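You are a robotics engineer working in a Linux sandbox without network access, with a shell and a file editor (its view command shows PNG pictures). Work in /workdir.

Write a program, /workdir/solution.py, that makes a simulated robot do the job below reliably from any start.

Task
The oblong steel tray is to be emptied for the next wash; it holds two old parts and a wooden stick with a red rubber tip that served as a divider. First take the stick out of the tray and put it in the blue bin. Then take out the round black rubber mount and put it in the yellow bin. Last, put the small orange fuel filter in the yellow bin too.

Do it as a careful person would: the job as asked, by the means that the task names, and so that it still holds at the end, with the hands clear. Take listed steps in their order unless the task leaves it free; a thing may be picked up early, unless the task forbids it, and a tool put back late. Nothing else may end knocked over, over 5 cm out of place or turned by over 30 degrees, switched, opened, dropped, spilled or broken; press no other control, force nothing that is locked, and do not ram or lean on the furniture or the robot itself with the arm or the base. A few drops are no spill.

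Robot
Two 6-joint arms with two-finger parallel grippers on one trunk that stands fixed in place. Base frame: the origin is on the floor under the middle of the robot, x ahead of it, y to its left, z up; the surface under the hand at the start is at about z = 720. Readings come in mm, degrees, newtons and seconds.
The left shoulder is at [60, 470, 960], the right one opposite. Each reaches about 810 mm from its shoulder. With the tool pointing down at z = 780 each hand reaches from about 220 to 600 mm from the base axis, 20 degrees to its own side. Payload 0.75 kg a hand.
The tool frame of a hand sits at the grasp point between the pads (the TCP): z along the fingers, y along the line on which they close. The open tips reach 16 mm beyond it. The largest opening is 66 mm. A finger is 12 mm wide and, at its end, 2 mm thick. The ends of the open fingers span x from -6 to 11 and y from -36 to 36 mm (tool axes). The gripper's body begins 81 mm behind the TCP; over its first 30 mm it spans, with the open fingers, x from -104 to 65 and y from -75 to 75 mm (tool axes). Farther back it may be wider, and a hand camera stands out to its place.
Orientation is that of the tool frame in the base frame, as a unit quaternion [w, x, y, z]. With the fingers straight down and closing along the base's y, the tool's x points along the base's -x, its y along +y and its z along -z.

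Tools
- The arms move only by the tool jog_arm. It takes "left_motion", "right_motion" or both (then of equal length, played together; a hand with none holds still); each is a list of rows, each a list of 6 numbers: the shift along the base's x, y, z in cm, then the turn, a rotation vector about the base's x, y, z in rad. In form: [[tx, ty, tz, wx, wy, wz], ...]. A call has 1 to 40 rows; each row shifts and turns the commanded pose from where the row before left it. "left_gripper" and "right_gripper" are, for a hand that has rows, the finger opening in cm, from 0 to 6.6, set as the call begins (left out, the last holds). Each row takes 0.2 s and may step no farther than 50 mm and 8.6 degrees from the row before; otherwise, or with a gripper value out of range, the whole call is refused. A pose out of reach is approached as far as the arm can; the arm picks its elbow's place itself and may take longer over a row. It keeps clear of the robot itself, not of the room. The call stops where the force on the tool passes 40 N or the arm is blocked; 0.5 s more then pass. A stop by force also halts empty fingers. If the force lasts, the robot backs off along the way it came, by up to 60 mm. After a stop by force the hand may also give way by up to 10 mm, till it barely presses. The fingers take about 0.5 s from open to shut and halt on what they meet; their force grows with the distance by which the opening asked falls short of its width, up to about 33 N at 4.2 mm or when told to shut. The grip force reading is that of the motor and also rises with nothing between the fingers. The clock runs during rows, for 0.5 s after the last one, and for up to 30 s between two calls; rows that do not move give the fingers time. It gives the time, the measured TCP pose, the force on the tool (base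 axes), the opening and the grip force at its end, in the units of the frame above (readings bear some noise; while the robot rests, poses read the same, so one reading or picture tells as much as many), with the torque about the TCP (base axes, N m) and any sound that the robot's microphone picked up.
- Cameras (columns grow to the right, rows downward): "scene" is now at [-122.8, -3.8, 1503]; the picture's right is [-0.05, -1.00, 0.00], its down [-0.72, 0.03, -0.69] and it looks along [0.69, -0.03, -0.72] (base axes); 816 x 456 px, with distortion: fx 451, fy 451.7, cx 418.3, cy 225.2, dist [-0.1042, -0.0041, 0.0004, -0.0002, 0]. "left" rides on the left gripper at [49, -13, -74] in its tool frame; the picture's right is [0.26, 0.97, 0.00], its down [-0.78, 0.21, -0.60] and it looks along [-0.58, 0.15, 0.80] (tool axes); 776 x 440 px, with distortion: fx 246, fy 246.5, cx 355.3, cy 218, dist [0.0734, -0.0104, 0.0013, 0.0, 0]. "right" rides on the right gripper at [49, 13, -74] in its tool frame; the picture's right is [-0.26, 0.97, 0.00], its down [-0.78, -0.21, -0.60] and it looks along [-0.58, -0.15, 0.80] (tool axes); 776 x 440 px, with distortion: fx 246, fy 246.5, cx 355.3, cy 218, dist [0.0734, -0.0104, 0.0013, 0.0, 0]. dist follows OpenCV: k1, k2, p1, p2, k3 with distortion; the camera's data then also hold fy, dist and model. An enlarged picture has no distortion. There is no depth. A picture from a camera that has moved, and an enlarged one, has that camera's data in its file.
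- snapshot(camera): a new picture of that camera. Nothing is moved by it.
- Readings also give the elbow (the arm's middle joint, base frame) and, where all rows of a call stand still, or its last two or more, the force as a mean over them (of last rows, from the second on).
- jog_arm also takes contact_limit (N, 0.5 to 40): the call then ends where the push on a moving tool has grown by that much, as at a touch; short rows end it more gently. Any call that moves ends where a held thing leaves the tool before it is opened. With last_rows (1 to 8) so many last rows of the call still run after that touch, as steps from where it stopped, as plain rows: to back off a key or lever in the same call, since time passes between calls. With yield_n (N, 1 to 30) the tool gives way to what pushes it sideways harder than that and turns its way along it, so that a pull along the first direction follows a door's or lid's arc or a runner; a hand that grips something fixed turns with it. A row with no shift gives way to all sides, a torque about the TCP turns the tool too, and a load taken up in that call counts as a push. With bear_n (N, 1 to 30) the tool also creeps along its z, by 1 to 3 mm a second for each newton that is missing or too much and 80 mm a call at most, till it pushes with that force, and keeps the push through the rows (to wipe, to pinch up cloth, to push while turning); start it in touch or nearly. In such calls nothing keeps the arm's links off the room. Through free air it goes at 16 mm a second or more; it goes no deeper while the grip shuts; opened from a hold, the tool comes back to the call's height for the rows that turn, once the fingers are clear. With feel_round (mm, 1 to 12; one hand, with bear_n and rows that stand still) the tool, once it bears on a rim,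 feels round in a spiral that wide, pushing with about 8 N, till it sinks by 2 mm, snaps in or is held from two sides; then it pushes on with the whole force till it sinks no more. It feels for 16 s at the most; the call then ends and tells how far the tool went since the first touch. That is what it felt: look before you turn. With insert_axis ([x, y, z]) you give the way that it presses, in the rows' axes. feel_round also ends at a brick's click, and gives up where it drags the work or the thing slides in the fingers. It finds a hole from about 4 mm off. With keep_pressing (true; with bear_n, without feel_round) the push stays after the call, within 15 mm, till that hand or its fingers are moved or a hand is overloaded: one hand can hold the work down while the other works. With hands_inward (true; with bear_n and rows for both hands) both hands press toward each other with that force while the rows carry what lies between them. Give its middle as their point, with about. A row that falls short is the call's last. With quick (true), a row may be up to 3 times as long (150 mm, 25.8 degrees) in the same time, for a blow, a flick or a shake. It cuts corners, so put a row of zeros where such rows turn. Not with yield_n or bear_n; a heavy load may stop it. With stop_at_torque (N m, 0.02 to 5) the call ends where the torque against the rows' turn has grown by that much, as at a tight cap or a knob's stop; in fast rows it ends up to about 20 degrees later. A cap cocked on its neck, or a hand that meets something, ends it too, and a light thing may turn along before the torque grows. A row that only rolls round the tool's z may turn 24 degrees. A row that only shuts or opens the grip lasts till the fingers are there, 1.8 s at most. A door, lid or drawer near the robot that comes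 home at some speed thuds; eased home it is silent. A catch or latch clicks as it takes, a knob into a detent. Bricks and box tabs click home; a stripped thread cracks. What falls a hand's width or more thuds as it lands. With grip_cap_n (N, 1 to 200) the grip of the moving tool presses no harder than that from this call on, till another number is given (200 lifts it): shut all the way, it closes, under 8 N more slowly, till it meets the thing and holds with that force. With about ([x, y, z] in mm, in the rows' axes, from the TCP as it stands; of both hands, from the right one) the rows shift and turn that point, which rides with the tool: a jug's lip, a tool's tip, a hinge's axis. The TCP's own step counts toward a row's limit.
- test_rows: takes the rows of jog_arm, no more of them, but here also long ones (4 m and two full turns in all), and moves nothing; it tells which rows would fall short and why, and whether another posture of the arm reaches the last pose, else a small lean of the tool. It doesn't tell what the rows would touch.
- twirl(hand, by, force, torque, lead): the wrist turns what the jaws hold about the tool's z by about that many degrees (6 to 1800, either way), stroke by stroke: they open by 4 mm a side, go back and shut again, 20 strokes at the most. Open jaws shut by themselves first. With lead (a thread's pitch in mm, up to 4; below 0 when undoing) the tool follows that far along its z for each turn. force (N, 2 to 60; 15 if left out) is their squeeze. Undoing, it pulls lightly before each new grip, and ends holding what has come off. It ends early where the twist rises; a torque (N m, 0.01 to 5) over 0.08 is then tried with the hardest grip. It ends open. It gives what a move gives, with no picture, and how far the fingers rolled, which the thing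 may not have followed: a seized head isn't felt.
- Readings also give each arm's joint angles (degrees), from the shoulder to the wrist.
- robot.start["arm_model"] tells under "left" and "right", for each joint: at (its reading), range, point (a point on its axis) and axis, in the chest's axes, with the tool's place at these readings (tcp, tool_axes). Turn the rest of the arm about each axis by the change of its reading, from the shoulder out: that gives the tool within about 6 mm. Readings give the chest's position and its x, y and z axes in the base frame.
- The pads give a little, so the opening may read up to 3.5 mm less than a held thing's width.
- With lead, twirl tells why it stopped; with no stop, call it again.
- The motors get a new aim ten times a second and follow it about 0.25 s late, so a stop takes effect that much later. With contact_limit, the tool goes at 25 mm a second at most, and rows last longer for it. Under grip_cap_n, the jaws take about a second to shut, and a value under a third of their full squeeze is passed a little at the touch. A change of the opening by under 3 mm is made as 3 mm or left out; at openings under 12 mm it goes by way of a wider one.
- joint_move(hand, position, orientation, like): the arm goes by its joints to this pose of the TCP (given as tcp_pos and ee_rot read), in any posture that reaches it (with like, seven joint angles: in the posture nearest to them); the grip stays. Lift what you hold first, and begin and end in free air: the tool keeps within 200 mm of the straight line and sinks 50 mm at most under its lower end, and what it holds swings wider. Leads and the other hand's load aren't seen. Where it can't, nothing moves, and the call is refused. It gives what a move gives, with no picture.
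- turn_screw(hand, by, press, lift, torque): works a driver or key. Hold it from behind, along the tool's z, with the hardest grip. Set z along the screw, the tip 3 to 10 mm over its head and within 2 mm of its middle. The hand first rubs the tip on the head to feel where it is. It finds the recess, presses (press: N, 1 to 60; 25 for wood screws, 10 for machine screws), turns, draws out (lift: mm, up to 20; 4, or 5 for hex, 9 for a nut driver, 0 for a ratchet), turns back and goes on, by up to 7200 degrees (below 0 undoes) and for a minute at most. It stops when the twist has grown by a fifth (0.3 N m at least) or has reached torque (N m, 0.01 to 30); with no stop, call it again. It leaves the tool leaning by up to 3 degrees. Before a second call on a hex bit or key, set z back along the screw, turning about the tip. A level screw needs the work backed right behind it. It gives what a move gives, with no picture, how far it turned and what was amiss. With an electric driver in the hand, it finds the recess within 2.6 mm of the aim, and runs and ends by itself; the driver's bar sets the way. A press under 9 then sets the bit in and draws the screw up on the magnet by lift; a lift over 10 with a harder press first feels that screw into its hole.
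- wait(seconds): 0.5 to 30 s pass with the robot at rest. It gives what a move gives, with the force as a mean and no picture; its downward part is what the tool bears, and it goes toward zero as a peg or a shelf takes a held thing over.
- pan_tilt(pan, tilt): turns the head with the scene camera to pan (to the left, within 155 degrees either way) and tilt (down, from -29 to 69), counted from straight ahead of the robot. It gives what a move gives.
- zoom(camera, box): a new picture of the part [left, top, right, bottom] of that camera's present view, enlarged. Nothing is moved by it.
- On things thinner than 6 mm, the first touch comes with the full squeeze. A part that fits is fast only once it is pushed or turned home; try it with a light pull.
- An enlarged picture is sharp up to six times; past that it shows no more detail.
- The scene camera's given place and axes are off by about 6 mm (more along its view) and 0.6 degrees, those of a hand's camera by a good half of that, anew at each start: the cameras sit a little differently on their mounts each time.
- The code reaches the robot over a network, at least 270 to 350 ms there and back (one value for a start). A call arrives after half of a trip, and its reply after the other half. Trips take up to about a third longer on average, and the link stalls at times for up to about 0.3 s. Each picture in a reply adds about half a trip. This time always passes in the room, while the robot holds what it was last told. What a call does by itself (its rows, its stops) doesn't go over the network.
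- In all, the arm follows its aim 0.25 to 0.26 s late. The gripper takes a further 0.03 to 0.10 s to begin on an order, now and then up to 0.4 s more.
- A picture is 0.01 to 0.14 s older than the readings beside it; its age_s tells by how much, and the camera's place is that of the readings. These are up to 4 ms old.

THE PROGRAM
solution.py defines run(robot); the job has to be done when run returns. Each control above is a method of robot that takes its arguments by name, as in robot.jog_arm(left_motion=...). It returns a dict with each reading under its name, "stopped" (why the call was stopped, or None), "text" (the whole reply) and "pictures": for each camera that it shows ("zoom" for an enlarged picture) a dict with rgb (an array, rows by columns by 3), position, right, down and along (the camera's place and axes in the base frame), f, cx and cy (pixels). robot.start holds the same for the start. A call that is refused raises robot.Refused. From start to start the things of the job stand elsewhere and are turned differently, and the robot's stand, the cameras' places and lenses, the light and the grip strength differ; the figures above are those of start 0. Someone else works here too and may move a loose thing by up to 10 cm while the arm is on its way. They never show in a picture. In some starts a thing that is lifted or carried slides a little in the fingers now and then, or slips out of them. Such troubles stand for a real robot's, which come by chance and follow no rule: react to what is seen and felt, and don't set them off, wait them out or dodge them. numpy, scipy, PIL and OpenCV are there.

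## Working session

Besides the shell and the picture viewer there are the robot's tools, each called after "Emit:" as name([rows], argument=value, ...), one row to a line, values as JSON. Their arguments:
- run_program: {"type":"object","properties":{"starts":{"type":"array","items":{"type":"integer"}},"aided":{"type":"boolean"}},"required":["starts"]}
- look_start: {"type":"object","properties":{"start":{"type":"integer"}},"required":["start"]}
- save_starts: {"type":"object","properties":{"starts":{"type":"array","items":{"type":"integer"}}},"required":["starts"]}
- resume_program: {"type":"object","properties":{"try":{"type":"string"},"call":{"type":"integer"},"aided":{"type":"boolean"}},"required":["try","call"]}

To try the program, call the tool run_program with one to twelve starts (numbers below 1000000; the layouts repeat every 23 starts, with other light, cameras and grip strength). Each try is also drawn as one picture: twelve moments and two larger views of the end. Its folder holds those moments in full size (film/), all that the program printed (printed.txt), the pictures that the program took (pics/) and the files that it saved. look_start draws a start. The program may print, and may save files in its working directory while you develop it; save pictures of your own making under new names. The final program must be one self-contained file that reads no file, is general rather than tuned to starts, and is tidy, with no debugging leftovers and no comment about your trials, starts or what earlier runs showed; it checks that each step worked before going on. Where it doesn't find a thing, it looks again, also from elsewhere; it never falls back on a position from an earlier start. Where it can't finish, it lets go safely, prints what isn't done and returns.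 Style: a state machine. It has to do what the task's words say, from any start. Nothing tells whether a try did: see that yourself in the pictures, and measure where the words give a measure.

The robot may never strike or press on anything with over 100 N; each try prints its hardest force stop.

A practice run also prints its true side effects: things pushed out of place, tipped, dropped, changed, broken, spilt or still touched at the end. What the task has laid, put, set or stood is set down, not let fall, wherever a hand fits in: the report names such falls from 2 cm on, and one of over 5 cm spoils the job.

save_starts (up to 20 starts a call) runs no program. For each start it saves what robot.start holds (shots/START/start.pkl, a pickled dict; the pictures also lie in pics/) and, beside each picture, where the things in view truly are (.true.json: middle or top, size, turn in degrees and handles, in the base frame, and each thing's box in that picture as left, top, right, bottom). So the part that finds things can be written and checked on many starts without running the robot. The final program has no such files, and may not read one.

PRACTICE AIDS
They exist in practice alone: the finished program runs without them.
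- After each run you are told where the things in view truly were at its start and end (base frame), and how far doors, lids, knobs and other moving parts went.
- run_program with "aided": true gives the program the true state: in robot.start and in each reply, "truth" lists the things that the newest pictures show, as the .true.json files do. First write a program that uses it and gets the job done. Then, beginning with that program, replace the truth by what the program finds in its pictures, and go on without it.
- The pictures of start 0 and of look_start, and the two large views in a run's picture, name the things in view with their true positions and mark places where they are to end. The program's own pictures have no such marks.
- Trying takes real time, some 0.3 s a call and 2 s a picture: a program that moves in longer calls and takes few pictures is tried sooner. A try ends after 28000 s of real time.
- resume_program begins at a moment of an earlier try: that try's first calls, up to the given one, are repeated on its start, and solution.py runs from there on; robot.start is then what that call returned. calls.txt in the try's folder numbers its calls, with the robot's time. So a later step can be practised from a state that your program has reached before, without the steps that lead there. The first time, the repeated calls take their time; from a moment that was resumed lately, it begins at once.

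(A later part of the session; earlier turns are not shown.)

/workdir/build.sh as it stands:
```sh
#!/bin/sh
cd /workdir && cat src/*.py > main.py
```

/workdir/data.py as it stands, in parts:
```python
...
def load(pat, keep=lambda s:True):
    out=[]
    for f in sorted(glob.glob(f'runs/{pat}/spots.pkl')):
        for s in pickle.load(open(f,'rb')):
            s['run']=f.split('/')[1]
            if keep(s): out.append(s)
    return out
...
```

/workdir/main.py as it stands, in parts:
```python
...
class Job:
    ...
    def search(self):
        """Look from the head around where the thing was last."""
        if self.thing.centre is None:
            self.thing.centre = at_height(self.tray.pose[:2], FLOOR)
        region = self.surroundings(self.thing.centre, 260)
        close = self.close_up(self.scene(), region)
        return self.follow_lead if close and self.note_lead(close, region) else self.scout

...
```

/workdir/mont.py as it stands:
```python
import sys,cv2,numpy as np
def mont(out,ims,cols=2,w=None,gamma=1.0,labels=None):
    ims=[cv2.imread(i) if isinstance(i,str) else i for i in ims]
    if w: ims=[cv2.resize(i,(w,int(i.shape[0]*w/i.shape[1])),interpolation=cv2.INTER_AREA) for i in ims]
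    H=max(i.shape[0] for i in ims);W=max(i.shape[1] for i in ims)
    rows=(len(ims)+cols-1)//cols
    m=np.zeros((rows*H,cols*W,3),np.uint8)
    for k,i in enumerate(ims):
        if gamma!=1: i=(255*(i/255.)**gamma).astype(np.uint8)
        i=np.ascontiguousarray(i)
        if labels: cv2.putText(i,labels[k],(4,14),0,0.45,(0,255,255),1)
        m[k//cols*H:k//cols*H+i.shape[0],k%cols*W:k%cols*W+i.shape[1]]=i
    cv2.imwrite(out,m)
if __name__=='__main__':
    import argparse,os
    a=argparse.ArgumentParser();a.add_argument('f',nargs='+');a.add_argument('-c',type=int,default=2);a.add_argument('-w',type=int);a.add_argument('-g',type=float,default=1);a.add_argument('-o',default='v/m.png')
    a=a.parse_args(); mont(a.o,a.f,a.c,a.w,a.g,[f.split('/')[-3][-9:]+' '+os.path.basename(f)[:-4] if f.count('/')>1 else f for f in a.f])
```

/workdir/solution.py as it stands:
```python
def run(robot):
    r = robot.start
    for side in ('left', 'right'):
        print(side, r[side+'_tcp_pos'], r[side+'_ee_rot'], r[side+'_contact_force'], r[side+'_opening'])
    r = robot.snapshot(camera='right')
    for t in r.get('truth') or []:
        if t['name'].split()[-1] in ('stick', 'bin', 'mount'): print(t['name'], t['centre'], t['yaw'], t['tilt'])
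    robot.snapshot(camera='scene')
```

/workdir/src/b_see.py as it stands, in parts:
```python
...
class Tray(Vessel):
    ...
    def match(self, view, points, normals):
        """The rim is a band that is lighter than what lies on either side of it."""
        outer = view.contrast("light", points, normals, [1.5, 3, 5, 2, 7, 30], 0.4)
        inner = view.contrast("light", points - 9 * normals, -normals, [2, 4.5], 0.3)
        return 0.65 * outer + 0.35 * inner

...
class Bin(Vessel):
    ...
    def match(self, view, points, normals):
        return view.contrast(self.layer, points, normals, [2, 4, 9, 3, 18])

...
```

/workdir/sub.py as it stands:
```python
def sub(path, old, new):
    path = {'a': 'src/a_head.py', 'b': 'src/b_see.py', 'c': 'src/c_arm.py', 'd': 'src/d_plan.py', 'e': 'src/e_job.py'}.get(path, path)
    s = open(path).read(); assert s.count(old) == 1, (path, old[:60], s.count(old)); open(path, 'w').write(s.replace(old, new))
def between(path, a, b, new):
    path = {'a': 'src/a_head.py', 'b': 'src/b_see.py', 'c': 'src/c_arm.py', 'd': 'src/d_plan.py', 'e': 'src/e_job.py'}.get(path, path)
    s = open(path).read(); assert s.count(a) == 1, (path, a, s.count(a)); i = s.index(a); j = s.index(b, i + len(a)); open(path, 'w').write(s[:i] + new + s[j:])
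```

Emit:
resume_program(try="020_start617522", call=75, aided=true)

```text
start 617522: the program ran to its end; ended at 170 s after 2 calls; force stops 0; side effects: lapping stick is still touched; picture: runs/023_start617522/film.png
truly, at the start (base frame, mm): lapping stick middle [417.0, 134.0, 733.0], turned -90.0 degrees; parts bin middle [405.0, -139.0, 782.0], turned -18.0 degrees; rubber engine mount middle [421.0, 71.0, 744.0], turned -90.0 degrees; parts bin middle [320.0, 449.0, 782.0], turned -92.0 degrees; orange fuel filter middle [337.0, 79.0, 733.0], turned -90.0 degrees; steel wash tray middle [370.0, 110.0, 741.0], turned -90.0 degrees; T-handle scraper middle [732.0, 149.0, 914.0], turned 177.0 degrees; cylinder head middle [750.0, 283.0, 960.0], turned -90.0 degrees; cream-handled pick middle [735.0, 123.0, 913.0], turned -6.0 degrees; narrow oily rag middle [717.0, -54.0, 901.0], its own corners [[641.0, -65.0, 887.0], [712.0, -131.0, 896.0], [787.0, -47.0, 921.0], [713.0, 19.0, 916.0]], 76% lying open
truly, at the end (base frame, mm): lapping stick middle [419.0, -147.0, 774.0], turned -32.0 degrees; parts bin middle [405.0, -139.0, 782.0], turned -18.0 degrees; rubber engine mount middle [421.0, 71.0, 744.0], turned -90.0 degrees; parts bin middle [320.0, 449.0, 782.0], turned -92.0 degrees; orange fuel filter middle [337.0, 78.0, 734.0], turned -90.0 degrees; steel wash tray middle [370.0, 110.0, 741.0], turned -90.0 degrees; small rag middle [698.0, -154.0, 898.0], its own corners [[637.0, -123.0, 891.0], [659.0, -197.0, 877.0], [759.0, -184.0, 909.0], [740.0, -105.0, 901.0]], 79% lying open; narrow oily rag middle [717.0, -54.0, 901.0], its own corners [[641.0, -65.0, 887.0], [712.0, -131.0, 896.0], [787.0, -47.0, 921.0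], [713.0, 19.0, 916.0]], 76% lying open; engine crankcase middle [794.0, -63.0, 879.0], turned -90.0 degrees
left [335.1, 475.4, 1082.1] [-0.034, 0.011, 0.999, -0.018] [0.6, 0.4, -0.6] 28.9
right [392.1, -178.2, 794.3] [-0.009, -0.468, 0.883, -0.04] [1.8, 2.0, 5.8] 12.9
lapping stick [419.0, -147.0, 774.0] -32.0 104
parts bin [405.0, -139.0, 782.0] -18.0 0
rubber engine mount [421.0, 71.0, 744.0] -90.0 0
parts bin [320.0, 449.0, 782.0] -92.0 0
```

Emit:
resume_program(try="019_start80475", call=81, aided=true)

```text
start 80475: the program ran to its end; ended at 173 s after 2 calls; force stops 0; side effects: lapping stick is still touched; picture: runs/024_start80475/film.png
truly, at the start (base frame, mm): lapping stick middle [467.0, 84.0, 733.0], turned -90.0 degrees; parts bin middle [350.0, -139.0, 782.0], turned -92.0 degrees; rubber engine mount middle [471.0, 21.0, 744.0], turned -90.0 degrees; parts bin middle [346.0, 303.0, 782.0], turned -11.0 degrees; orange fuel filter middle [387.0, 29.0, 733.0], turned -90.0 degrees; steel wash tray middle [420.0, 60.0, 741.0], turned -90.0 degrees; small rag middle [748.0, -203.0, 898.0], its own corners [[687.0, -173.0, 891.0], [709.0, -247.0, 877.0], [809.0, -234.0, 909.0], [790.0, -155.0, 901.0]], 79% lying open; T-handle scraper middle [782.0, 99.0, 914.0], turned 177.0 degrees; narrow oily rag middle [767.0, -104.0, 901.0], its own corners [[691.0, -115.0, 887.0], [762.0, -181.0, 896.0], [837.0, -97.0, 921.0], [763.0, -31.0, 916.0]], 76% lying open
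truly, at the end (base frame, mm): lapping stick middle [345.0, -127.0, 759.0], turned -70.0 degrees; parts bin middle [350.0, -139.0, 783.0], turned -92.0 degrees; rubber engine mount middle [471.0, 21.0, 744.0], turned -90.0 degrees; parts bin middle [346.0, 303.0, 782.0], turned -11.0 degrees; orange fuel filter middle [387.0, 29.0, 734.0], turned -90.0 degrees; steel wash tray middle [420.0, 60.0, 741.0], turned -90.0 degrees
left [319.9, 475.0, 1083.4] [0.003, 0.005, 1.0, -0.029] [1.8, 0.2, 0.8] 28.9
right [300.4, -136.5, 787.9] [0.005, -0.071, 0.997, 0.02] [1.1, 2.1, 6.7] 12.9
lapping stick [345.0, -127.0, 759.0] -70.0 110
parts bin [350.0, -139.0, 783.0] -92.0 0
rubber engine mount [471.0, 21.0, 744.0] -90.0 0
parts bin [346.0, 303.0, 782.0] -11.0 0
```

```bash
cd /workdir && cp solution.py probe_state.py; cp final_v2.py solution.py; ls -d runs/02[2-9]*
```

```text
runs/022_start22073
runs/023_start617522
runs/024_start80475
```

```bash
cd /workdir && cat > lifts.py <<'E'
import glob,pickle,re,sys,numpy as np
rows=[]
for d in sorted(sum([glob.glob(f'runs/{n}_*') for n in sys.argv[1:]],[])):
    try: calls=pickle.load(open(d+'/calls.pkl','rb'))
    except Exception: continue
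    L=open(d+'/log.txt').read().split('\n')
    seq=None
    for l in L:
        m=re.match(r'\s*[\d.]+ #(\d+) (.*)',l)
        if not m: continue
        n,t=int(m[1]),m[2]
        if t.startswith('   place'): pl=t.split(); goal=float(re.search(r'\[\s*\S+\s+\S+\s+(\S+?)\s*\]',t)[1]); ves=pl[2]
        if t.startswith('LOWER'): seq=[]; thing=t.split()[-1]
        elif seq is not None and t.startswith('   look'): seq=[]
        elif seq is not None and t.startswith('    >'):
            side='left' if t.split()[1]=='l' else 'right'; r=calls[n-1][2]
            z=float(re.search(r'\[\s*\S+\s+\S+\s+(\S+?)\s*\]',t)[1])+float(re.search(r'err \[\s*\S+?\s+\S+?\s+(\S+?)\s*\]',t.replace('-',' -'))[1])
            seq.append((z-goal,r[side+'_contact_force'][2]))
        elif seq is not None and t[:3] in('REL','REC'):
            rows.append((d[5:],thing,ves,seq)); seq=None
for d,thing,ves,seq in rows:
    if thing=='stick' and ves=='blue': print(d[-10:],' '.join('%.0f:%.0f'%s for s in seq))
pickle.dump(rows,open('lifts.pkl','wb'))
E
python lifts.py 012 014 017 021
```

```text
start10007 13:6 9:6 8:4 4:4 2:13 2:-6
_start1058 14:6 11:5 8:6 4:9 3:14 4:-9
start11008 
start11008 13:5 11:5 6:4 3:6 1:5 1:16 2:-6
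start12009 14:4 12:5 9:9 9:11 10:-4
_start2049 13:5 10:4 5:4 2:6 0:4 1:10 1:-3
_start3040 14:5 11:5 8:5 4:4 4:13 4:-8
_start4031 13:5 9:5 6:4 3:6 2:11 1:-9
_start5022 14:6 9:5 6:7 4:7 4:13 4:-10
_start6013 14:5 12:4 8:4 4:8 4:20 4:-5
_start7004 13:7 9:4 5:5 3:6 3:10 4:-6
_start8005 14:6 10:2 6:4 4:7 0:6 -0:9 0:-8
_start9006 14:5 10:6 8:6 3:4 2:9 2:-6
tart172945 38:6 34:7 31:6 26:5 23:6 18:6 14:5 11:6 9:4 4:6 1:10 1:24 1:-2
tart238724 37:5 33:5 28:5 26:5 21:5 19:6 17:6 14:6 8:3 5:6 1:6 -2:6 -3:12 -2:-6
tart373968 37:6 34:4 31:5 26:4 23:5 21:4 17:6 12:5 11:5 8:4 3:6 2:13 2:-4
tart377688 36:5 33:4 28:5 26:6 22:5 17:5 14:5 10:6 7:6 4:7 4:8 4:-5
tart387320 36:6 33:4 30:6 26:5 22:6 19:5 17:6 13:6 9:6 6:8 5:12 5:-11
start46003 36:6 32:3 29:5 24:5 21:4 18:4 14:5 12:6 9:7 6:7 7:13 6:-6
tart542709 36:6 32:4 28:5 25:5 22:6 19:6 15:6 11:4 9:6 6:4 3:6 -1:7 -2:18 -2:-6
tart562704 38:6 35:4 31:4 28:4 25:6 20:4 18:6 15:5 9:5 6:5 4:7 5:10 4:-7
tart704149 36:6 33:4 29:4 25:3 22:4 19:6 15:4 12:6 8:6 5:6 5:11 5:-8
tart709330 34:6 32:6 28:6 24:6 22:5 19:5 15:6 10:5 8:5 8:15 7:-8
tart801230 37:5 34:1 29:3 26:4 23:5 18:3 16:5 13:5 9:3 6:5 4:5 -0:5 -1:8 -0:-5
start80460 37:6 34:4 28:4 26:6 23:6 19:4 17:5 12:5 10:6 7:7 4:6 2:11 1:13 2:-6
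tart156000 34:5 31:5 27:5 24:5 22:4 17:4 15:5 10:4 6:6 4:5 3:9 3:-8
start22059 36:5 32:4 27:3 24:3 20:5 18:5 15:5 11:3 8:6 4:6 4:7 4:-7
tart242865 35:7 33:5 28:6 26:5 21:4 18:5 14:6 9:4 6:6 4:15 5:-10
tart276742 36:6 31:3 30:6 26:6 22:4 19:6 17:6 12:4 8:5 4:6 2:6 1:16 3:-10
tart328972 37:4 33:4 31:5 27:3 23:5 20:6 17:4 12:5 9:6 6:5 4:4 4:18 4:-6
tart378121 37:6 34:6 28:3 24:6 22:6 18:6 14:3 11:6 7:5 3:8 3:17 3:-9
tart423573 36:5 32:2 28:3 26:5 23:3 19:4 17:4 13:6 8:5 6:6 5:10 6:-5
tart576231 38:6 34:4 29:4 27:6 24:6 20:6 16:4 12:5 7:6 7:12 7:-8
tart589313 35:5 32:2 27:4 24:4 21:4 16:6 14:5 10:4 7:6 2:5 3:3 1:10 2:-5
tart617508 35:6 32:4 27:5 24:4 20:5 16:4 12:5 10:5 7:5 5:7 5:11 4:-9
tart821918 34:3 31:3 27:2 26:5 22:5 19:5 14:4 11:5 6:5 6:5 3:6 0:3 -0:16 1:-3
tart867399 36:7 32:5 28:6 25:3 21:6 17:6 16:6 11:7 8:7 4:7 3:12 3:-10
21_start21 35:6 33:6 28:4 26:4 22:6 19:6 16:6 12:5 9:6 6:6 4:12 4:-7
start22073 37:6 33:3 28:3 25:5 22:6 18:6 15:4 11:4 8:4 6:4 5:8 4:-4
tart589327 35:6 32:4 28:4 23:5 21:6 17:5 14:6 10:5 7:4 4:5 0:7 0:14 0:-8
tart617522 35:5 30:3 27:5 24:4 20:3 18:6 15:6 13:6 8:3 4:6 3:12 3:-8
start80475 36:6 32:4 28:4 25:6 22:6 18:4 15:6 13:6 9:4 5:6 2:6 2:12 1:-8
```

```bash
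cd /workdir && python - <<'E'
import pickle,numpy as np
rows=pickle.load(open('lifts.pkl','rb'))
for key in (('mount','yellow'),('filter','yellow'),('stick','tray')):
    print(key)
    for d,t,v,s in [r for r in rows if (r[1],r[2])==key and r[3]][-14:]: print('  ',' '.join('%.0f:%.0f'%x for x in s))
# free-air scatter round a running median, and round the running minimum
a,b=[],[]
for d,t,v,s in rows:
    free=[l for z,l in s[1:-1] if z>11]
    for k in range(1,len(free)): a.append(free[k]-np.median(free[:k])); b.append(free[k]-min(free[:k]))
print(len(a),'median',np.percentile(a,[50,90,99,100]).round(1),'min',np.percentile(b,[50,90,99,100]).round(1))
E
```

```text
('mount', 'yellow')
   13:4 10:3 6:5 2:5 -0:12 0:-10
   14:5 11:4 6:5 4:10 4:-10
   14:4 10:4 7:5 3:4 -0:4 -1:8 -1:-7
   14:4 11:5 8:3 5:4 1:3 -3:5 -5:5 -7:4 -8:5 -8:10 -8:-5
   13:5 10:4 7:4 4:3 1:5 -0:12 -0:-9
   13:7 9:6 7:6 4:4 2:6 2:15 2:-12
   13:6 10:7 6:6 3:6 1:11 2:-12
   13:5 10:4 6:5 4:4 3:10 3:-10
   13:5 10:5 6:6 4:6 1:6 1:12 1:-8
   15:5 11:6 7:2 4:4 2:9 1:15 2:-11
   15:4 10:3 8:5 4:4 2:5 -2:6 -3:14 -2:-5
   14:5 10:6 6:5 3:5 -0:8 0:15 0:-10
   15:6 10:6 8:4 3:6 2:22 3:-10
   15:5 10:4 7:4 4:5 2:12 3:-12
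('filter', 'yellow')
   14:5 12:4 5:6 3:5 1:4 1:14 1:-7
   11:5 9:3 6:5 1:5 0:8 -0:-6
   15:4 12:4 7:5 4:-2 2:3 -0:4 -1:9 -0:-2
   14:5 10:4 8:6 4:5 0:6 -4:6 -7:6 -9:7
   14:5 10:5 6:6 3:6 -1:5 -3:6 -6:7 -5:17 -5:-8
   15:6 11:7 7:6 4:6 2:7 1:18 1:-10
   14:6 10:6 7:5 3:5 1:13 2:-7
   14:6 11:6 8:6 4:4 2:6 0:15 1:-7
   15:6 11:6 8:5 5:5 2:6 -1:8 -1:16 -0:-7
   14:5 11:5 9:5 3:4 1:7 0:8 0:11 0:-3
   14:6 11:6 7:7 4:6 2:16 3:-11
   15:7 12:8 8:8 4:7 1:7 -2:14
   13:7 12:16 7:8 3:7 1:11 1:20 0:-7
   13:5 11:4 7:6 4:6 4:18 5:-9
('stick', 'tray')
   39:4 33:3 31:4 27:5 24:3 19:5 15:5 14:4 10:5 6:5 -1:4 -2:3 -6:3 -9:4
   37:5 32:4 29:4 28:5 22:3 17:4 14:5 11:5 7:5 3:4 2:6 -3:6 -6:7 -6:14 -6:-5
   34:6 30:4 28:4 22:5 20:5 16:5 12:5 9:5 6:4 2:6 2:7 2:10 2:-5
   36:4 32:2 29:4 24:2 22:4 18:2 13:5 12:3 6:2 4:4 2:5 -3:4 -5:5 -8:6 -10:4
   34:5 30:4 26:3 22:3 20:5 16:4 13:-3 10:5 8:-8
   38:5 34:3 27:4 24:5 21:5 17:3 12:4 9:4 8:4 3:5 -2:6 -4:6 -4:12 -4:-4
   33:4 31:6 28:4 24:4 22:4 18:4 12:4 10:4 6:4 5:7 1:7 1:10 1:-6
   36:4 31:4 27:4 24:5 22:4 18:4 13:5 10:4 5:4 5:4 3:5 -2:4 -5:6 -8:10 -8:12 -7:-5
   32:6 28:5 27:4 21:4 18:6 14:6 10:4 8:4 5:5 2:5 -2:8 -2:13 -1:-6
   35:5 31:4 29:4 24:4 22:4 18:5 15:6 11:5 8:5 3:4 2:6 -3:6 -4:10 -5:12 -5:-2
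   36:5 33:4 29:3 26:3 23:5 21:6 16:4 13:4 8:5 5:4 2:5 -1:4 -2:10 -1:-6
   37:5 33:4 29:5 27:5 24:2 19:5 15:5 12:4 7:6 4:5 2:6 -1:5 -3:7 -7:6 -7:11 -7:-7
   35:5 32:4 28:5 26:5 22:5 18:4 15:3 12:6 8:6 5:6 0:6 -4:7 -8:9 -7:13 -8:-8
   34:4 31:3 28:5 23:6 20:4 16:5 14:4 11:4 7:6 4:5 1:6 -1:6 -4:11 -4:-7
296 median [0.4 1.8 2.8 4.9] min [1.3 2.8 3.9 6.9]
```

```bash
cd /workdir && python - <<'E'
from sub import sub
sub('c','''        behind, friction = 0.0, np.inf
''','''        behind, friction = 0.0, []
''')
sub('c','''            if sunk > 0.5 * step:
                behind, friction = 0.0, min(friction, self.lift)
            else:
                behind += step - sunk
            if self.lift > friction + (4 if behind else 8) or behind > 6:
                break
''','''            behind = 0.0 if sunk > 0.5 * step else behind + step - sunk
            borne = self.lift - np.median(friction) if friction else 0.0
            if borne > (3.5 if behind else 7) or behind > 6:
                break
            if not behind:
                friction.append(self.lift)
''')
E
./build.sh; diff final_v2.py main.py; p=runs/020_start589327/pics; python mont.py $p/057_zoom.png $p/069_zoom.png $p/062_right.png $p/073_right.png -c 2 -w 600
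```

```text
599c599
<         behind, friction = 0.0, np.inf
---
>         behind, friction = 0.0, []
607,611c607,609
<             if sunk > 0.5 * step:
<                 behind, friction = 0.0, min(friction, self.lift)
<             else:
<                 behind += step - sunk
<             if self.lift > friction + (4 if behind else 8) or behind > 6:
---
>             behind = 0.0 if sunk > 0.5 * step else behind + step - sunk
>             borne = self.lift - np.median(friction) if friction else 0.0
>             if borne > (3.5 if behind else 7) or behind > 6:
612a611,612
>             if not behind:
>                 friction.append(self.lift)
```

View /workdir/v/m.png

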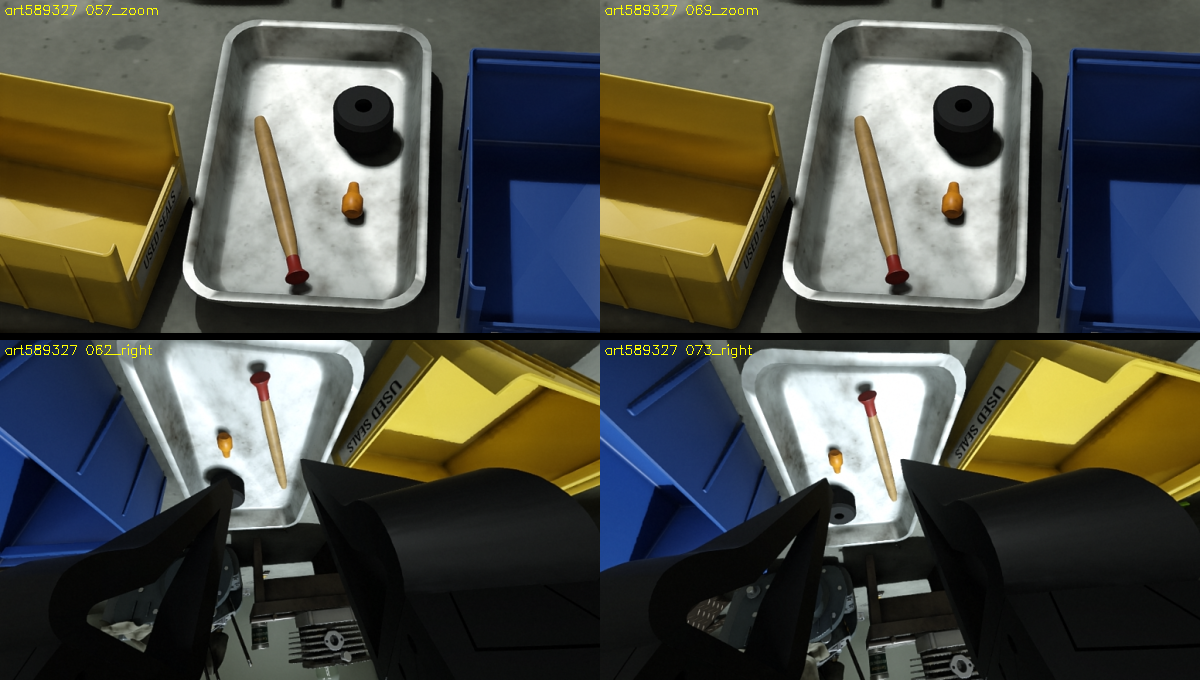

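```bash
cd /workdir && cp main.py solution.py && ls runs | grep -E "start(10319|318014|327100|252305|253249|438377|475086|302104|815081|945463|310973|276115)$"; sed -n 596,614p solution.py
```

```text
    def touch_down(self, tcp, axes):
        """Sink toward a pose in short steps, till the hand is there or is borne up, and then ease off."""
        behind, friction = 0.0, []
        for _ in range(20):
            height = self.pose[0][2]
            step = min(3.5, height - tcp[2])
            if step < 1.5:
                return
            self.stroke(np.r_[tcp[:2], height - step], axes, 3)
            sunk = height - self.pose[0][2]
            behind = 0.0 if sunk > 0.5 * step else behind + step - sunk
            borne = self.lift - np.median(friction) if friction else 0.0
            if borne > (3.5 if behind else 7) or behind > 6:
                break
            if not behind:
                friction.append(self.lift)
        self.stroke(self.pose[0] + UP, self.pose[1], 5)
```

Emit:
run_program(starts=[10319,318014,327100,252305,253249,438377,475086,302104,815081,945463,310973,276115])

```text
start 10319: the program ran to its end; ended at 374 s after 173 calls; force stops 0; side effects: none; picture: runs/025_start10319/film.png
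truly, at the start (base frame, mm): lapping stick middle [467.0, 134.0, 733.0], turned -90.0 degrees; parts bin middle [417.0, -137.0, 782.0], turned -126.0 degrees; rubber engine mount middle [471.0, 71.0, 744.0], turned -90.0 degrees; parts bin middle [329.0, 391.0, 782.0], turned 56.0 degrees; orange fuel filter middle [387.0, 79.0, 733.0], turned -90.0 degrees; steel wash tray middle [420.0, 110.0, 741.0], turned -90.0 degrees
truly, at the end (base frame, mm): lapping stick middle [434.0, -132.0, 733.0], turned -109.0 degrees; parts bin middle [417.0, -137.0, 783.0], turned -126.0 degrees; rubber engine mount middle [341.0, 412.0, 744.0], turned 33.0 degrees; parts bin middle [330.0, 391.0, 783.0], turned 56.0 degrees; orange fuel filter middle [354.0, 345.0, 734.0], turned 162.0 degrees
The stick is in the blue bin.
The rubber mount is in the yellow bin.
The fuel filter is in the yellow bin.
Done: the stick is in the blue bin, the mount and the filter are in the yellow bin.

start 318014: the program ran to its end; ended at 370 s after 170 calls; force stops 0; side effects: none; picture: runs/025_start318014/film.png
truly, at the start (base frame, mm): lapping stick middle [467.0, 134.0, 733.0], turned -90.0 degrees; parts bin middle [483.0, -136.0, 782.0], turned 15.0 degrees; rubber engine mount middle [471.0, 71.0, 744.0], turned -90.0 degrees; parts bin middle [514.0, 370.0, 782.0], turned 143.0 degrees; orange fuel filter middle [387.0, 79.0, 733.0], turned -90.0 degrees; steel wash tray middle [420.0, 110.0, 741.0], turned -90.0 degrees; T-handle scraper middle [782.0, 149.0, 914.0], turned 177.0 degrees; cream-handled pick middle [785.0, 123.0, 913.0], turned -6.0 degrees; small rag middle [748.0, -153.0, 898.0], its own corners [[687.0, -123.0, 891.0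], [709.0, -197.0, 877.0], [809.0, -184.0, 909.0], [790.0, -105.0, 901.0]], 79% lying open; cylinder head middle [800.0, 283.0, 960.0], turned -90.0 degrees; narrow oily rag middle [767.0, -54.0, 901.0], its own corners [[691.0, -65.0, 887.0], [762.0, -131.0, 896.0], [837.0, -47.0, 921.0], [763.0, 19.0, 916.0]], 76% lying open; split pin middle [677.0, 205.0, 721.0], turned -152.0 degrees
truly, at the end (base frame, mm): lapping stick middle [496.0, -139.0, 733.0], turned 1.0 degrees; parts bin middle [483.0, -136.0, 783.0], turned 15.0 degrees; rubber engine mount middle [546.0, 370.0, 744.0], turned -54.0 degrees; parts bin middle [514.0, 370.0, 782.0], turned 143.0 degrees; orange fuel filter middle [533.0, 437.0, 733.0], turned 36.0 degrees
truly, parts that move: scooter wheel turns from 0 (shut) to 360 (open) degrees: 0 at the start, 0 to 0 on the way, 0 at the end
The stick is in the blue bin.
The rubber mount is in the yellow bin.
The fuel filter is in the yellow bin.
Done: the stick is in the blue bin, the mount and the filter are in the yellow bin.

start 327100: the program ran to its end; ended at 367 s after 175 calls; force stops 0; side effects: none; picture: runs/025_start327100/film.png
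truly, at the start (base frame, mm): lapping stick middle [467.0, 84.0, 733.0], turned -90.0 degrees; parts bin middle [400.0, -274.0, 782.0], turned 18.0 degrees; rubber engine mount middle [471.0, 21.0, 744.0], turned -90.0 degrees; parts bin middle [470.0, 336.0, 782.0], turned 108.0 degrees; orange fuel filter middle [387.0, 29.0, 733.0], turned -90.0 degrees; steel wash tray middle [420.0, 60.0, 741.0], turned -90.0 degrees; T-handle scraper middle [782.0, 99.0, 914.0], turned 177.0 degrees; small rag middle [748.0, -203.0, 898.0], its own corners [[687.0, -173.0, 891.0], [709.0, -247.0, 877.0], [809.0, -234.0, 909.0], [790.0, -155.0, 901.0]], 79% lying open; narrow oily rag middle [767.0, -104.0, 901.0], its own corners [[691.0, -115.0, 887.0], [762.0, -181.0, 896.0], [837.0, -97.0, 921.0], [763.0, -31.0, 916.0]], 76% lying open
truly, at the end (base frame, mm): lapping stick middle [411.0, -272.0, 733.0], turned -2.0 degrees; parts bin middle [400.0, -274.0, 783.0], turned 18.0 degrees; rubber engine mount middle [489.0, 319.0, 744.0], turned -87.0 degrees; parts bin middle [471.0, 336.0, 782.0], turned 108.0 degrees; orange fuel filter middle [510.0, 386.0, 733.0], turned 11.0 degrees
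truly, parts that move: scooter wheel turns from 0 (shut) to 360 (open) degrees: 0 at the start, 0 to 0 on the way, 0 at the end
The stick is in the blue bin.
The rubber mount is in the yellow bin.
The fuel filter is in the yellow bin.
Done: the stick is in the blue bin, the mount and the filter are in the yellow bin.

start 252305: the program ran to its end; ended at 364 s after 170 calls; force stops 0; side effects: none; picture: runs/025_start252305/film.png
truly, at the start (base frame, mm): lapping stick middle [417.0, 134.0, 733.0], turned -90.0 degrees; parts bin middle [405.0, -139.0, 782.0], turned -18.0 degrees; rubber engine mount middle [421.0, 71.0, 744.0], turned -90.0 degrees; parts bin middle [320.0, 449.0, 782.0], turned -92.0 degrees; orange fuel filter middle [337.0, 79.0, 733.0], turned -90.0 degrees; steel wash tray middle [370.0, 110.0, 741.0], turned -90.0 degrees; T-handle scraper middle [732.0, 149.0, 914.0], turned 177.0 degrees; narrow oily rag middle [717.0, -54.0, 901.0], its own corners [[641.0, -65.0, 887.0], [712.0, -131.0, 896.0], [787.0, -47.0, 921.0], [713.0, 19.0, 916.0]], 76% lying open; small rag middle [698.0, -154.0, 898.0], its own corners [[637.0, -123.0, 891.0], [659.0, -197.0, 877.0], [759.0, -184.0, 909.0], [740.0, -105.0, 901.0]], 79% lying open; cream-handled pick middle [735.0, 123.0, 913.0], turned -6.0 degrees
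truly, at the end (base frame, mm): lapping stick middle [421.0, -158.0, 733.0], turned -40.0 degrees; parts bin middle [405.0, -139.0, 783.0], turned -18.0 degrees; rubber engine mount middle [316.0, 419.0, 744.0], turned -96.0 degrees; parts bin middle [320.0, 449.0, 782.0], turned -92.0 degrees; orange fuel filter middle [335.0, 475.0, 734.0], turned -2.0 degrees
The stick is in the blue bin.
The rubber mount is in the yellow bin.
The fuel filter is in the yellow bin.
Done: the stick is in the blue bin, the mount and the filter are in the yellow bin.

start 253249: the program ran to its end; ended at 373 s after 175 calls; force stops 0; side effects: none; picture: runs/025_start253249/film.png
truly, at the start (base frame, mm): lapping stick middle [517.0, 84.0, 733.0], turned -90.0 degrees; parts bin middle [377.0, -191.0, 782.0], turned -120.0 degrees; rubber engine mount middle [521.0, 21.0, 744.0], turned -90.0 degrees; parts bin middle [390.0, 324.0, 782.0], turned -104.0 degrees; orange fuel filter middle [437.0, 29.0, 733.0], turned -90.0 degrees; steel wash tray middle [470.0, 60.0, 741.0], turned -90.0 degrees
truly, at the end (base frame, mm): lapping stick middle [390.0, -182.0, 733.0], turned -103.0 degrees; parts bin middle [377.0, -191.0, 783.0], turned -120.0 degrees; rubber engine mount middle [386.0, 295.0, 744.0], turned -124.0 degrees; parts bin middle [390.0, 324.0, 782.0], turned -104.0 degrees; orange fuel filter middle [340.0, 364.0, 734.0], turned -20.0 degrees
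The stick is in the blue bin.
The rubber mount is in the yellow bin.
The fuel filter is in the yellow bin.
Done: the stick is in the blue bin, the mount and the filter are in the yellow bin.

start 438377: the program ran to its end; ended at 374 s after 172 calls; force stops 0; side effects: none; picture: runs/025_start438377/film.png
truly, at the start (base frame, mm): lapping stick middle [517.0, 134.0, 733.0], turned -90.0 degrees; parts bin middle [356.0, -149.0, 782.0], turned 77.0 degrees; rubber engine mount middle [521.0, 71.0, 744.0], turned -90.0 degrees; parts bin middle [382.0, 392.0, 782.0], turned 117.0 degrees; orange fuel filter middle [437.0, 79.0, 733.0], turned -90.0 degrees; steel wash tray middle [470.0, 110.0, 741.0], turned -90.0 degrees
truly, at the end (base frame, mm): lapping stick middle [368.0, -143.0, 733.0], turned -121.0 degrees; parts bin middle [356.0, -149.0, 783.0], turned 77.0 degrees; rubber engine mount middle [397.0, 366.0, 744.0], turned -76.0 degrees; parts bin middle [385.0, 393.0, 782.0], turned 117.0 degrees; orange fuel filter middle [412.0, 443.0, 733.0], turned 24.0 degrees
The stick is in the blue bin.
The rubber mount is in the yellow bin.
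The fuel filter is in the yellow bin.
Done: the stick is in the blue bin, the mount and the filter are in the yellow bin.

start 475086: the program ran to its end; ended at 382 s after 176 calls; force stops 0; side effects: none; picture: runs/025_start475086/film.png
truly, at the start (base frame, mm): lapping stick middle [467.0, 84.0, 733.0], turned -90.0 degrees; parts bin middle [350.0, -139.0, 782.0], turned -92.0 degrees; rubber engine mount middle [471.0, 21.0, 744.0], turned -90.0 degrees; parts bin middle [346.0, 303.0, 782.0], turned -11.0 degrees; orange fuel filter middle [387.0, 29.0, 733.0], turned -90.0 degrees; steel wash tray middle [420.0, 60.0, 741.0], turned -90.0 degrees; T-handle scraper middle [782.0, 99.0, 914.0], turned 177.0 degrees; cylinder head middle [800.0, 233.0, 960.0], turned -90.0 degrees
truly, at the end (base frame, mm): lapping stick middle [345.0, -130.0, 733.0], turned -77.0 degrees; parts bin middle [350.0, -139.0, 783.0], turned -92.0 degrees; rubber engine mount middle [378.0, 287.0, 744.0], turned -15.0 degrees; parts bin middle [346.0, 303.0, 782.0], turned -11.0 degrees; orange fuel filter middle [311.0, 262.0, 733.0], turned 86.0 degrees
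The stick is in the blue bin.
The rubber mount is in the yellow bin.
The fuel filter is in the yellow bin.
Done: the stick is in the blue bin, the mount and the filter are in the yellow bin.

start 302104: the program ran to its end; ended at 290 s after 134 calls; force stops 0; side effects: none; picture: runs/025_start302104/film.png
truly, at the start (base frame, mm): lapping stick middle [417.0, 84.0, 733.0], turned -90.0 degrees; parts bin middle [418.0, -227.0, 782.0], turned 141.0 degrees; rubber engine mount middle [421.0, 21.0, 744.0], turned -90.0 degrees; parts bin middle [319.0, 371.0, 782.0], turned -1.0 degrees; orange fuel filter middle [337.0, 29.0, 733.0], turned -90.0 degrees; steel wash tray middle [370.0, 60.0, 741.0], turned -90.0 degrees; T-handle scraper middle [732.0, 99.0, 914.0], turned 177.0 degrees; cylinder head middle [750.0, 233.0, 960.0], turned -90.0 degrees; cream-handled pick middle [735.0, 73.0, 913.0], turned -6.0 degrees
truly, at the end (base frame, mm): lapping stick middle [420.0, -236.0, 733.0], turned 163.0 degrees; parts bin middle [418.0, -227.0, 783.0], turned 141.0 degrees; rubber engine mount middle [342.0, 373.0, 744.0], turned -17.0 degrees; parts bin middle [319.0, 371.0, 782.0], turned -1.0 degrees; orange fuel filter middle [290.0, 322.0, 734.0], turned 97.0 degrees
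The stick is in the blue bin.
The rubber mount is in the yellow bin.
The fuel filter is in the yellow bin.
Done: the stick is in the blue bin, the mount and the filter are in the yellow bin.

start 815081: the program ran to its end; ended at 371 s after 177 calls; force stops 0; side effects: none; picture: runs/025_start815081/film.png
truly, at the start (base frame, mm): lapping stick middle [517.0, 84.0, 733.0], turned -90.0 degrees; parts bin middle [509.0, -255.0, 782.0], turned 132.0 degrees; rubber engine mount middle [521.0, 21.0, 744.0], turned -90.0 degrees; parts bin middle [358.0, 277.0, 782.0], turned 109.0 degrees; orange fuel filter middle [437.0, 29.0, 733.0], turned -90.0 degrees; steel wash tray middle [470.0, 60.0, 741.0], turned -90.0 degrees
truly, at the end (base frame, mm): lapping stick middle [529.0, -266.0, 733.0], turned -63.0 degrees; parts bin middle [509.0, -255.0, 783.0], turned 132.0 degrees; rubber engine mount middle [390.0, 264.0, 744.0], turned -102.0 degrees; parts bin middle [358.0, 276.0, 782.0], turned 109.0 degrees; orange fuel filter middle [341.0, 309.0, 734.0], turned 25.0 degrees
The stick is in the blue bin.
The rubber mount is in the yellow bin.
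The fuel filter is in the yellow bin.
Done: the stick is in the blue bin, the mount and the filter are in the yellow bin.

start 945463: the program ran to its end; ended at 400 s after 181 calls; force stops 0; side effects: none; picture: runs/025_start945463/film.png
truly, at the start (base frame, mm): lapping stick middle [517.0, 84.0, 733.0], turned -90.0 degrees; parts bin middle [431.0, -178.0, 782.0], turned 88.0 degrees; rubber engine mount middle [521.0, 21.0, 744.0], turned -90.0 degrees; parts bin middle [512.0, 348.0, 782.0], turned 95.0 degrees; orange fuel filter middle [437.0, 29.0, 733.0], turned -90.0 degrees; steel wash tray middle [470.0, 60.0, 741.0], turned -90.0 degrees; T-handle scraper middle [832.0, 99.0, 914.0], turned 177.0 degrees
truly, at the end (base frame, mm): lapping stick middle [436.0, -163.0, 733.0], turned 67.0 degrees; parts bin middle [431.0, -178.0, 783.0], turned 88.0 degrees; rubber engine mount middle [522.0, 330.0, 744.0], turned -106.0 degrees; parts bin middle [509.0, 348.0, 782.0], turned 96.0 degrees; orange fuel filter middle [561.0, 386.0, 734.0], turned -7.0 degrees
truly, parts that move: scooter wheel turns from 0 (shut) to 360 (open) degrees: 0 at the start, 0 to 0 on the way, 0 at the end
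The stick is in the blue bin.
The rubber mount is in the yellow bin.
The fuel filter is in the yellow bin.
Done: the stick is in the blue bin, the mount and the filter are in the yellow bin.

start 310973: the program ran to its end; ended at 352 s after 169 calls; force stops 0; side effects: none; picture: runs/025_start310973/film.png
truly, at the start (base frame, mm): lapping stick middle [467.0, 134.0, 733.0], turned -90.0 degrees; parts bin middle [414.0, -176.0, 782.0], turned 178.0 degrees; rubber engine mount middle [471.0, 71.0, 744.0], turned -90.0 degrees; parts bin middle [451.0, 378.0, 782.0], turned -173.0 degrees; orange fuel filter middle [387.0, 79.0, 733.0], turned -90.0 degrees; steel wash tray middle [420.0, 110.0, 741.0], turned -90.0 degrees; T-handle scraper middle [782.0, 149.0, 914.0], turned 177.0 degrees; cylinder head middle [800.0, 283.0, 960.0], turned -90.0 degrees; small rag middle [748.0, -153.0, 898.0], its own corners [[687.0, -123.0, 891.0], [709.0, -197.0, 877.0], [809.0, -184.0, 909.0], [790.0, -105.0, 901.0]], 79% lying open; narrow oily rag middle [767.0, -54.0, 901.0], its own corners [[691.0, -65.0, 887.0], [762.0, -131.0, 896.0], [837.0, -47.0, 921.0], [763.0, 19.0, 916.0]], 76% lying open; cream-handled pick middle [785.0, 123.0, 913.0], turned -6.0 degrees
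truly, at the end (base frame, mm): lapping stick middle [425.0, -181.0, 733.0], turned -162.0 degrees; parts bin middle [414.0, -176.0, 783.0], turned 178.0 degrees; rubber engine mount middle [472.0, 380.0, 744.0], turned -5.0 degrees; parts bin middle [451.0, 376.0, 782.0], turned -173.0 degrees; orange fuel filter middle [473.0, 443.0, 733.0], turned -86.0 degrees
The stick is in the blue bin.
The rubber mount is in the yellow bin.
The fuel filter is in the yellow bin.
Done: the stick is in the blue bin, the mount and the filter are in the yellow bin.

start 276115: the program ran to its end; ended at 373 s after 174 calls; force stops 0; side effects: none; picture: runs/025_start276115/film.png
truly, at the start (base frame, mm): lapping stick middle [467.0, 84.0, 733.0], turned -90.0 degrees; parts bin middle [318.0, -219.0, 782.0], turned -1.0 degrees; rubber engine mount middle [471.0, 21.0, 744.0], turned -90.0 degrees; parts bin middle [471.0, 406.0, 782.0], turned -18.0 degrees; orange fuel filter middle [387.0, 29.0, 733.0], turned -90.0 degrees; steel wash tray middle [420.0, 60.0, 741.0], turned -90.0 degrees; T-handle scraper middle [782.0, 99.0, 914.0], turned 177.0 degrees
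truly, at the end (base frame, mm): lapping stick middle [347.0, -230.0, 733.0], turned -21.0 degrees; parts bin middle [318.0, -219.0, 783.0], turned 0.0 degrees; rubber engine mount middle [481.0, 381.0, 744.0], turned -31.0 degrees; parts bin middle [473.0, 400.0, 783.0], turned -17.0 degrees; orange fuel filter middle [418.0, 368.0, 734.0], turned 92.0 degrees
The stick is in the blue bin.
The rubber mount is in the yellow bin.
The fuel filter is in the yellow bin.
Done: the stick is in the blue bin, the mount and the filter are in the yellow bin.
```

```bash
cd /workdir && python - <<'E'
import random,os,re
used={int(re.search(r'start(\d+)',d).group(1)) for d in os.listdir('runs') if 'start' in d}
used|={int(d) for d in os.listdir('shots') if d.isdigit()} if os.path.isdir('shots') else set()
random.seed(91)
out=[random.randrange(100,43000)*23+L for L in (1,3,4,5,6,8,9,10,11,12,14,7)]
print(out,[s%23 for s in out],[s in used for s in out])
E
```

```text
[128180, 892541, 262112, 245507, 608609, 694125, 665698, 703879, 692771, 387516, 369601, 285506] [1, 3, 4, 5, 6, 8, 9, 10, 11, 12, 14, 7] [False, False, False, False, False, False, False, False, False, False, False, False]
```

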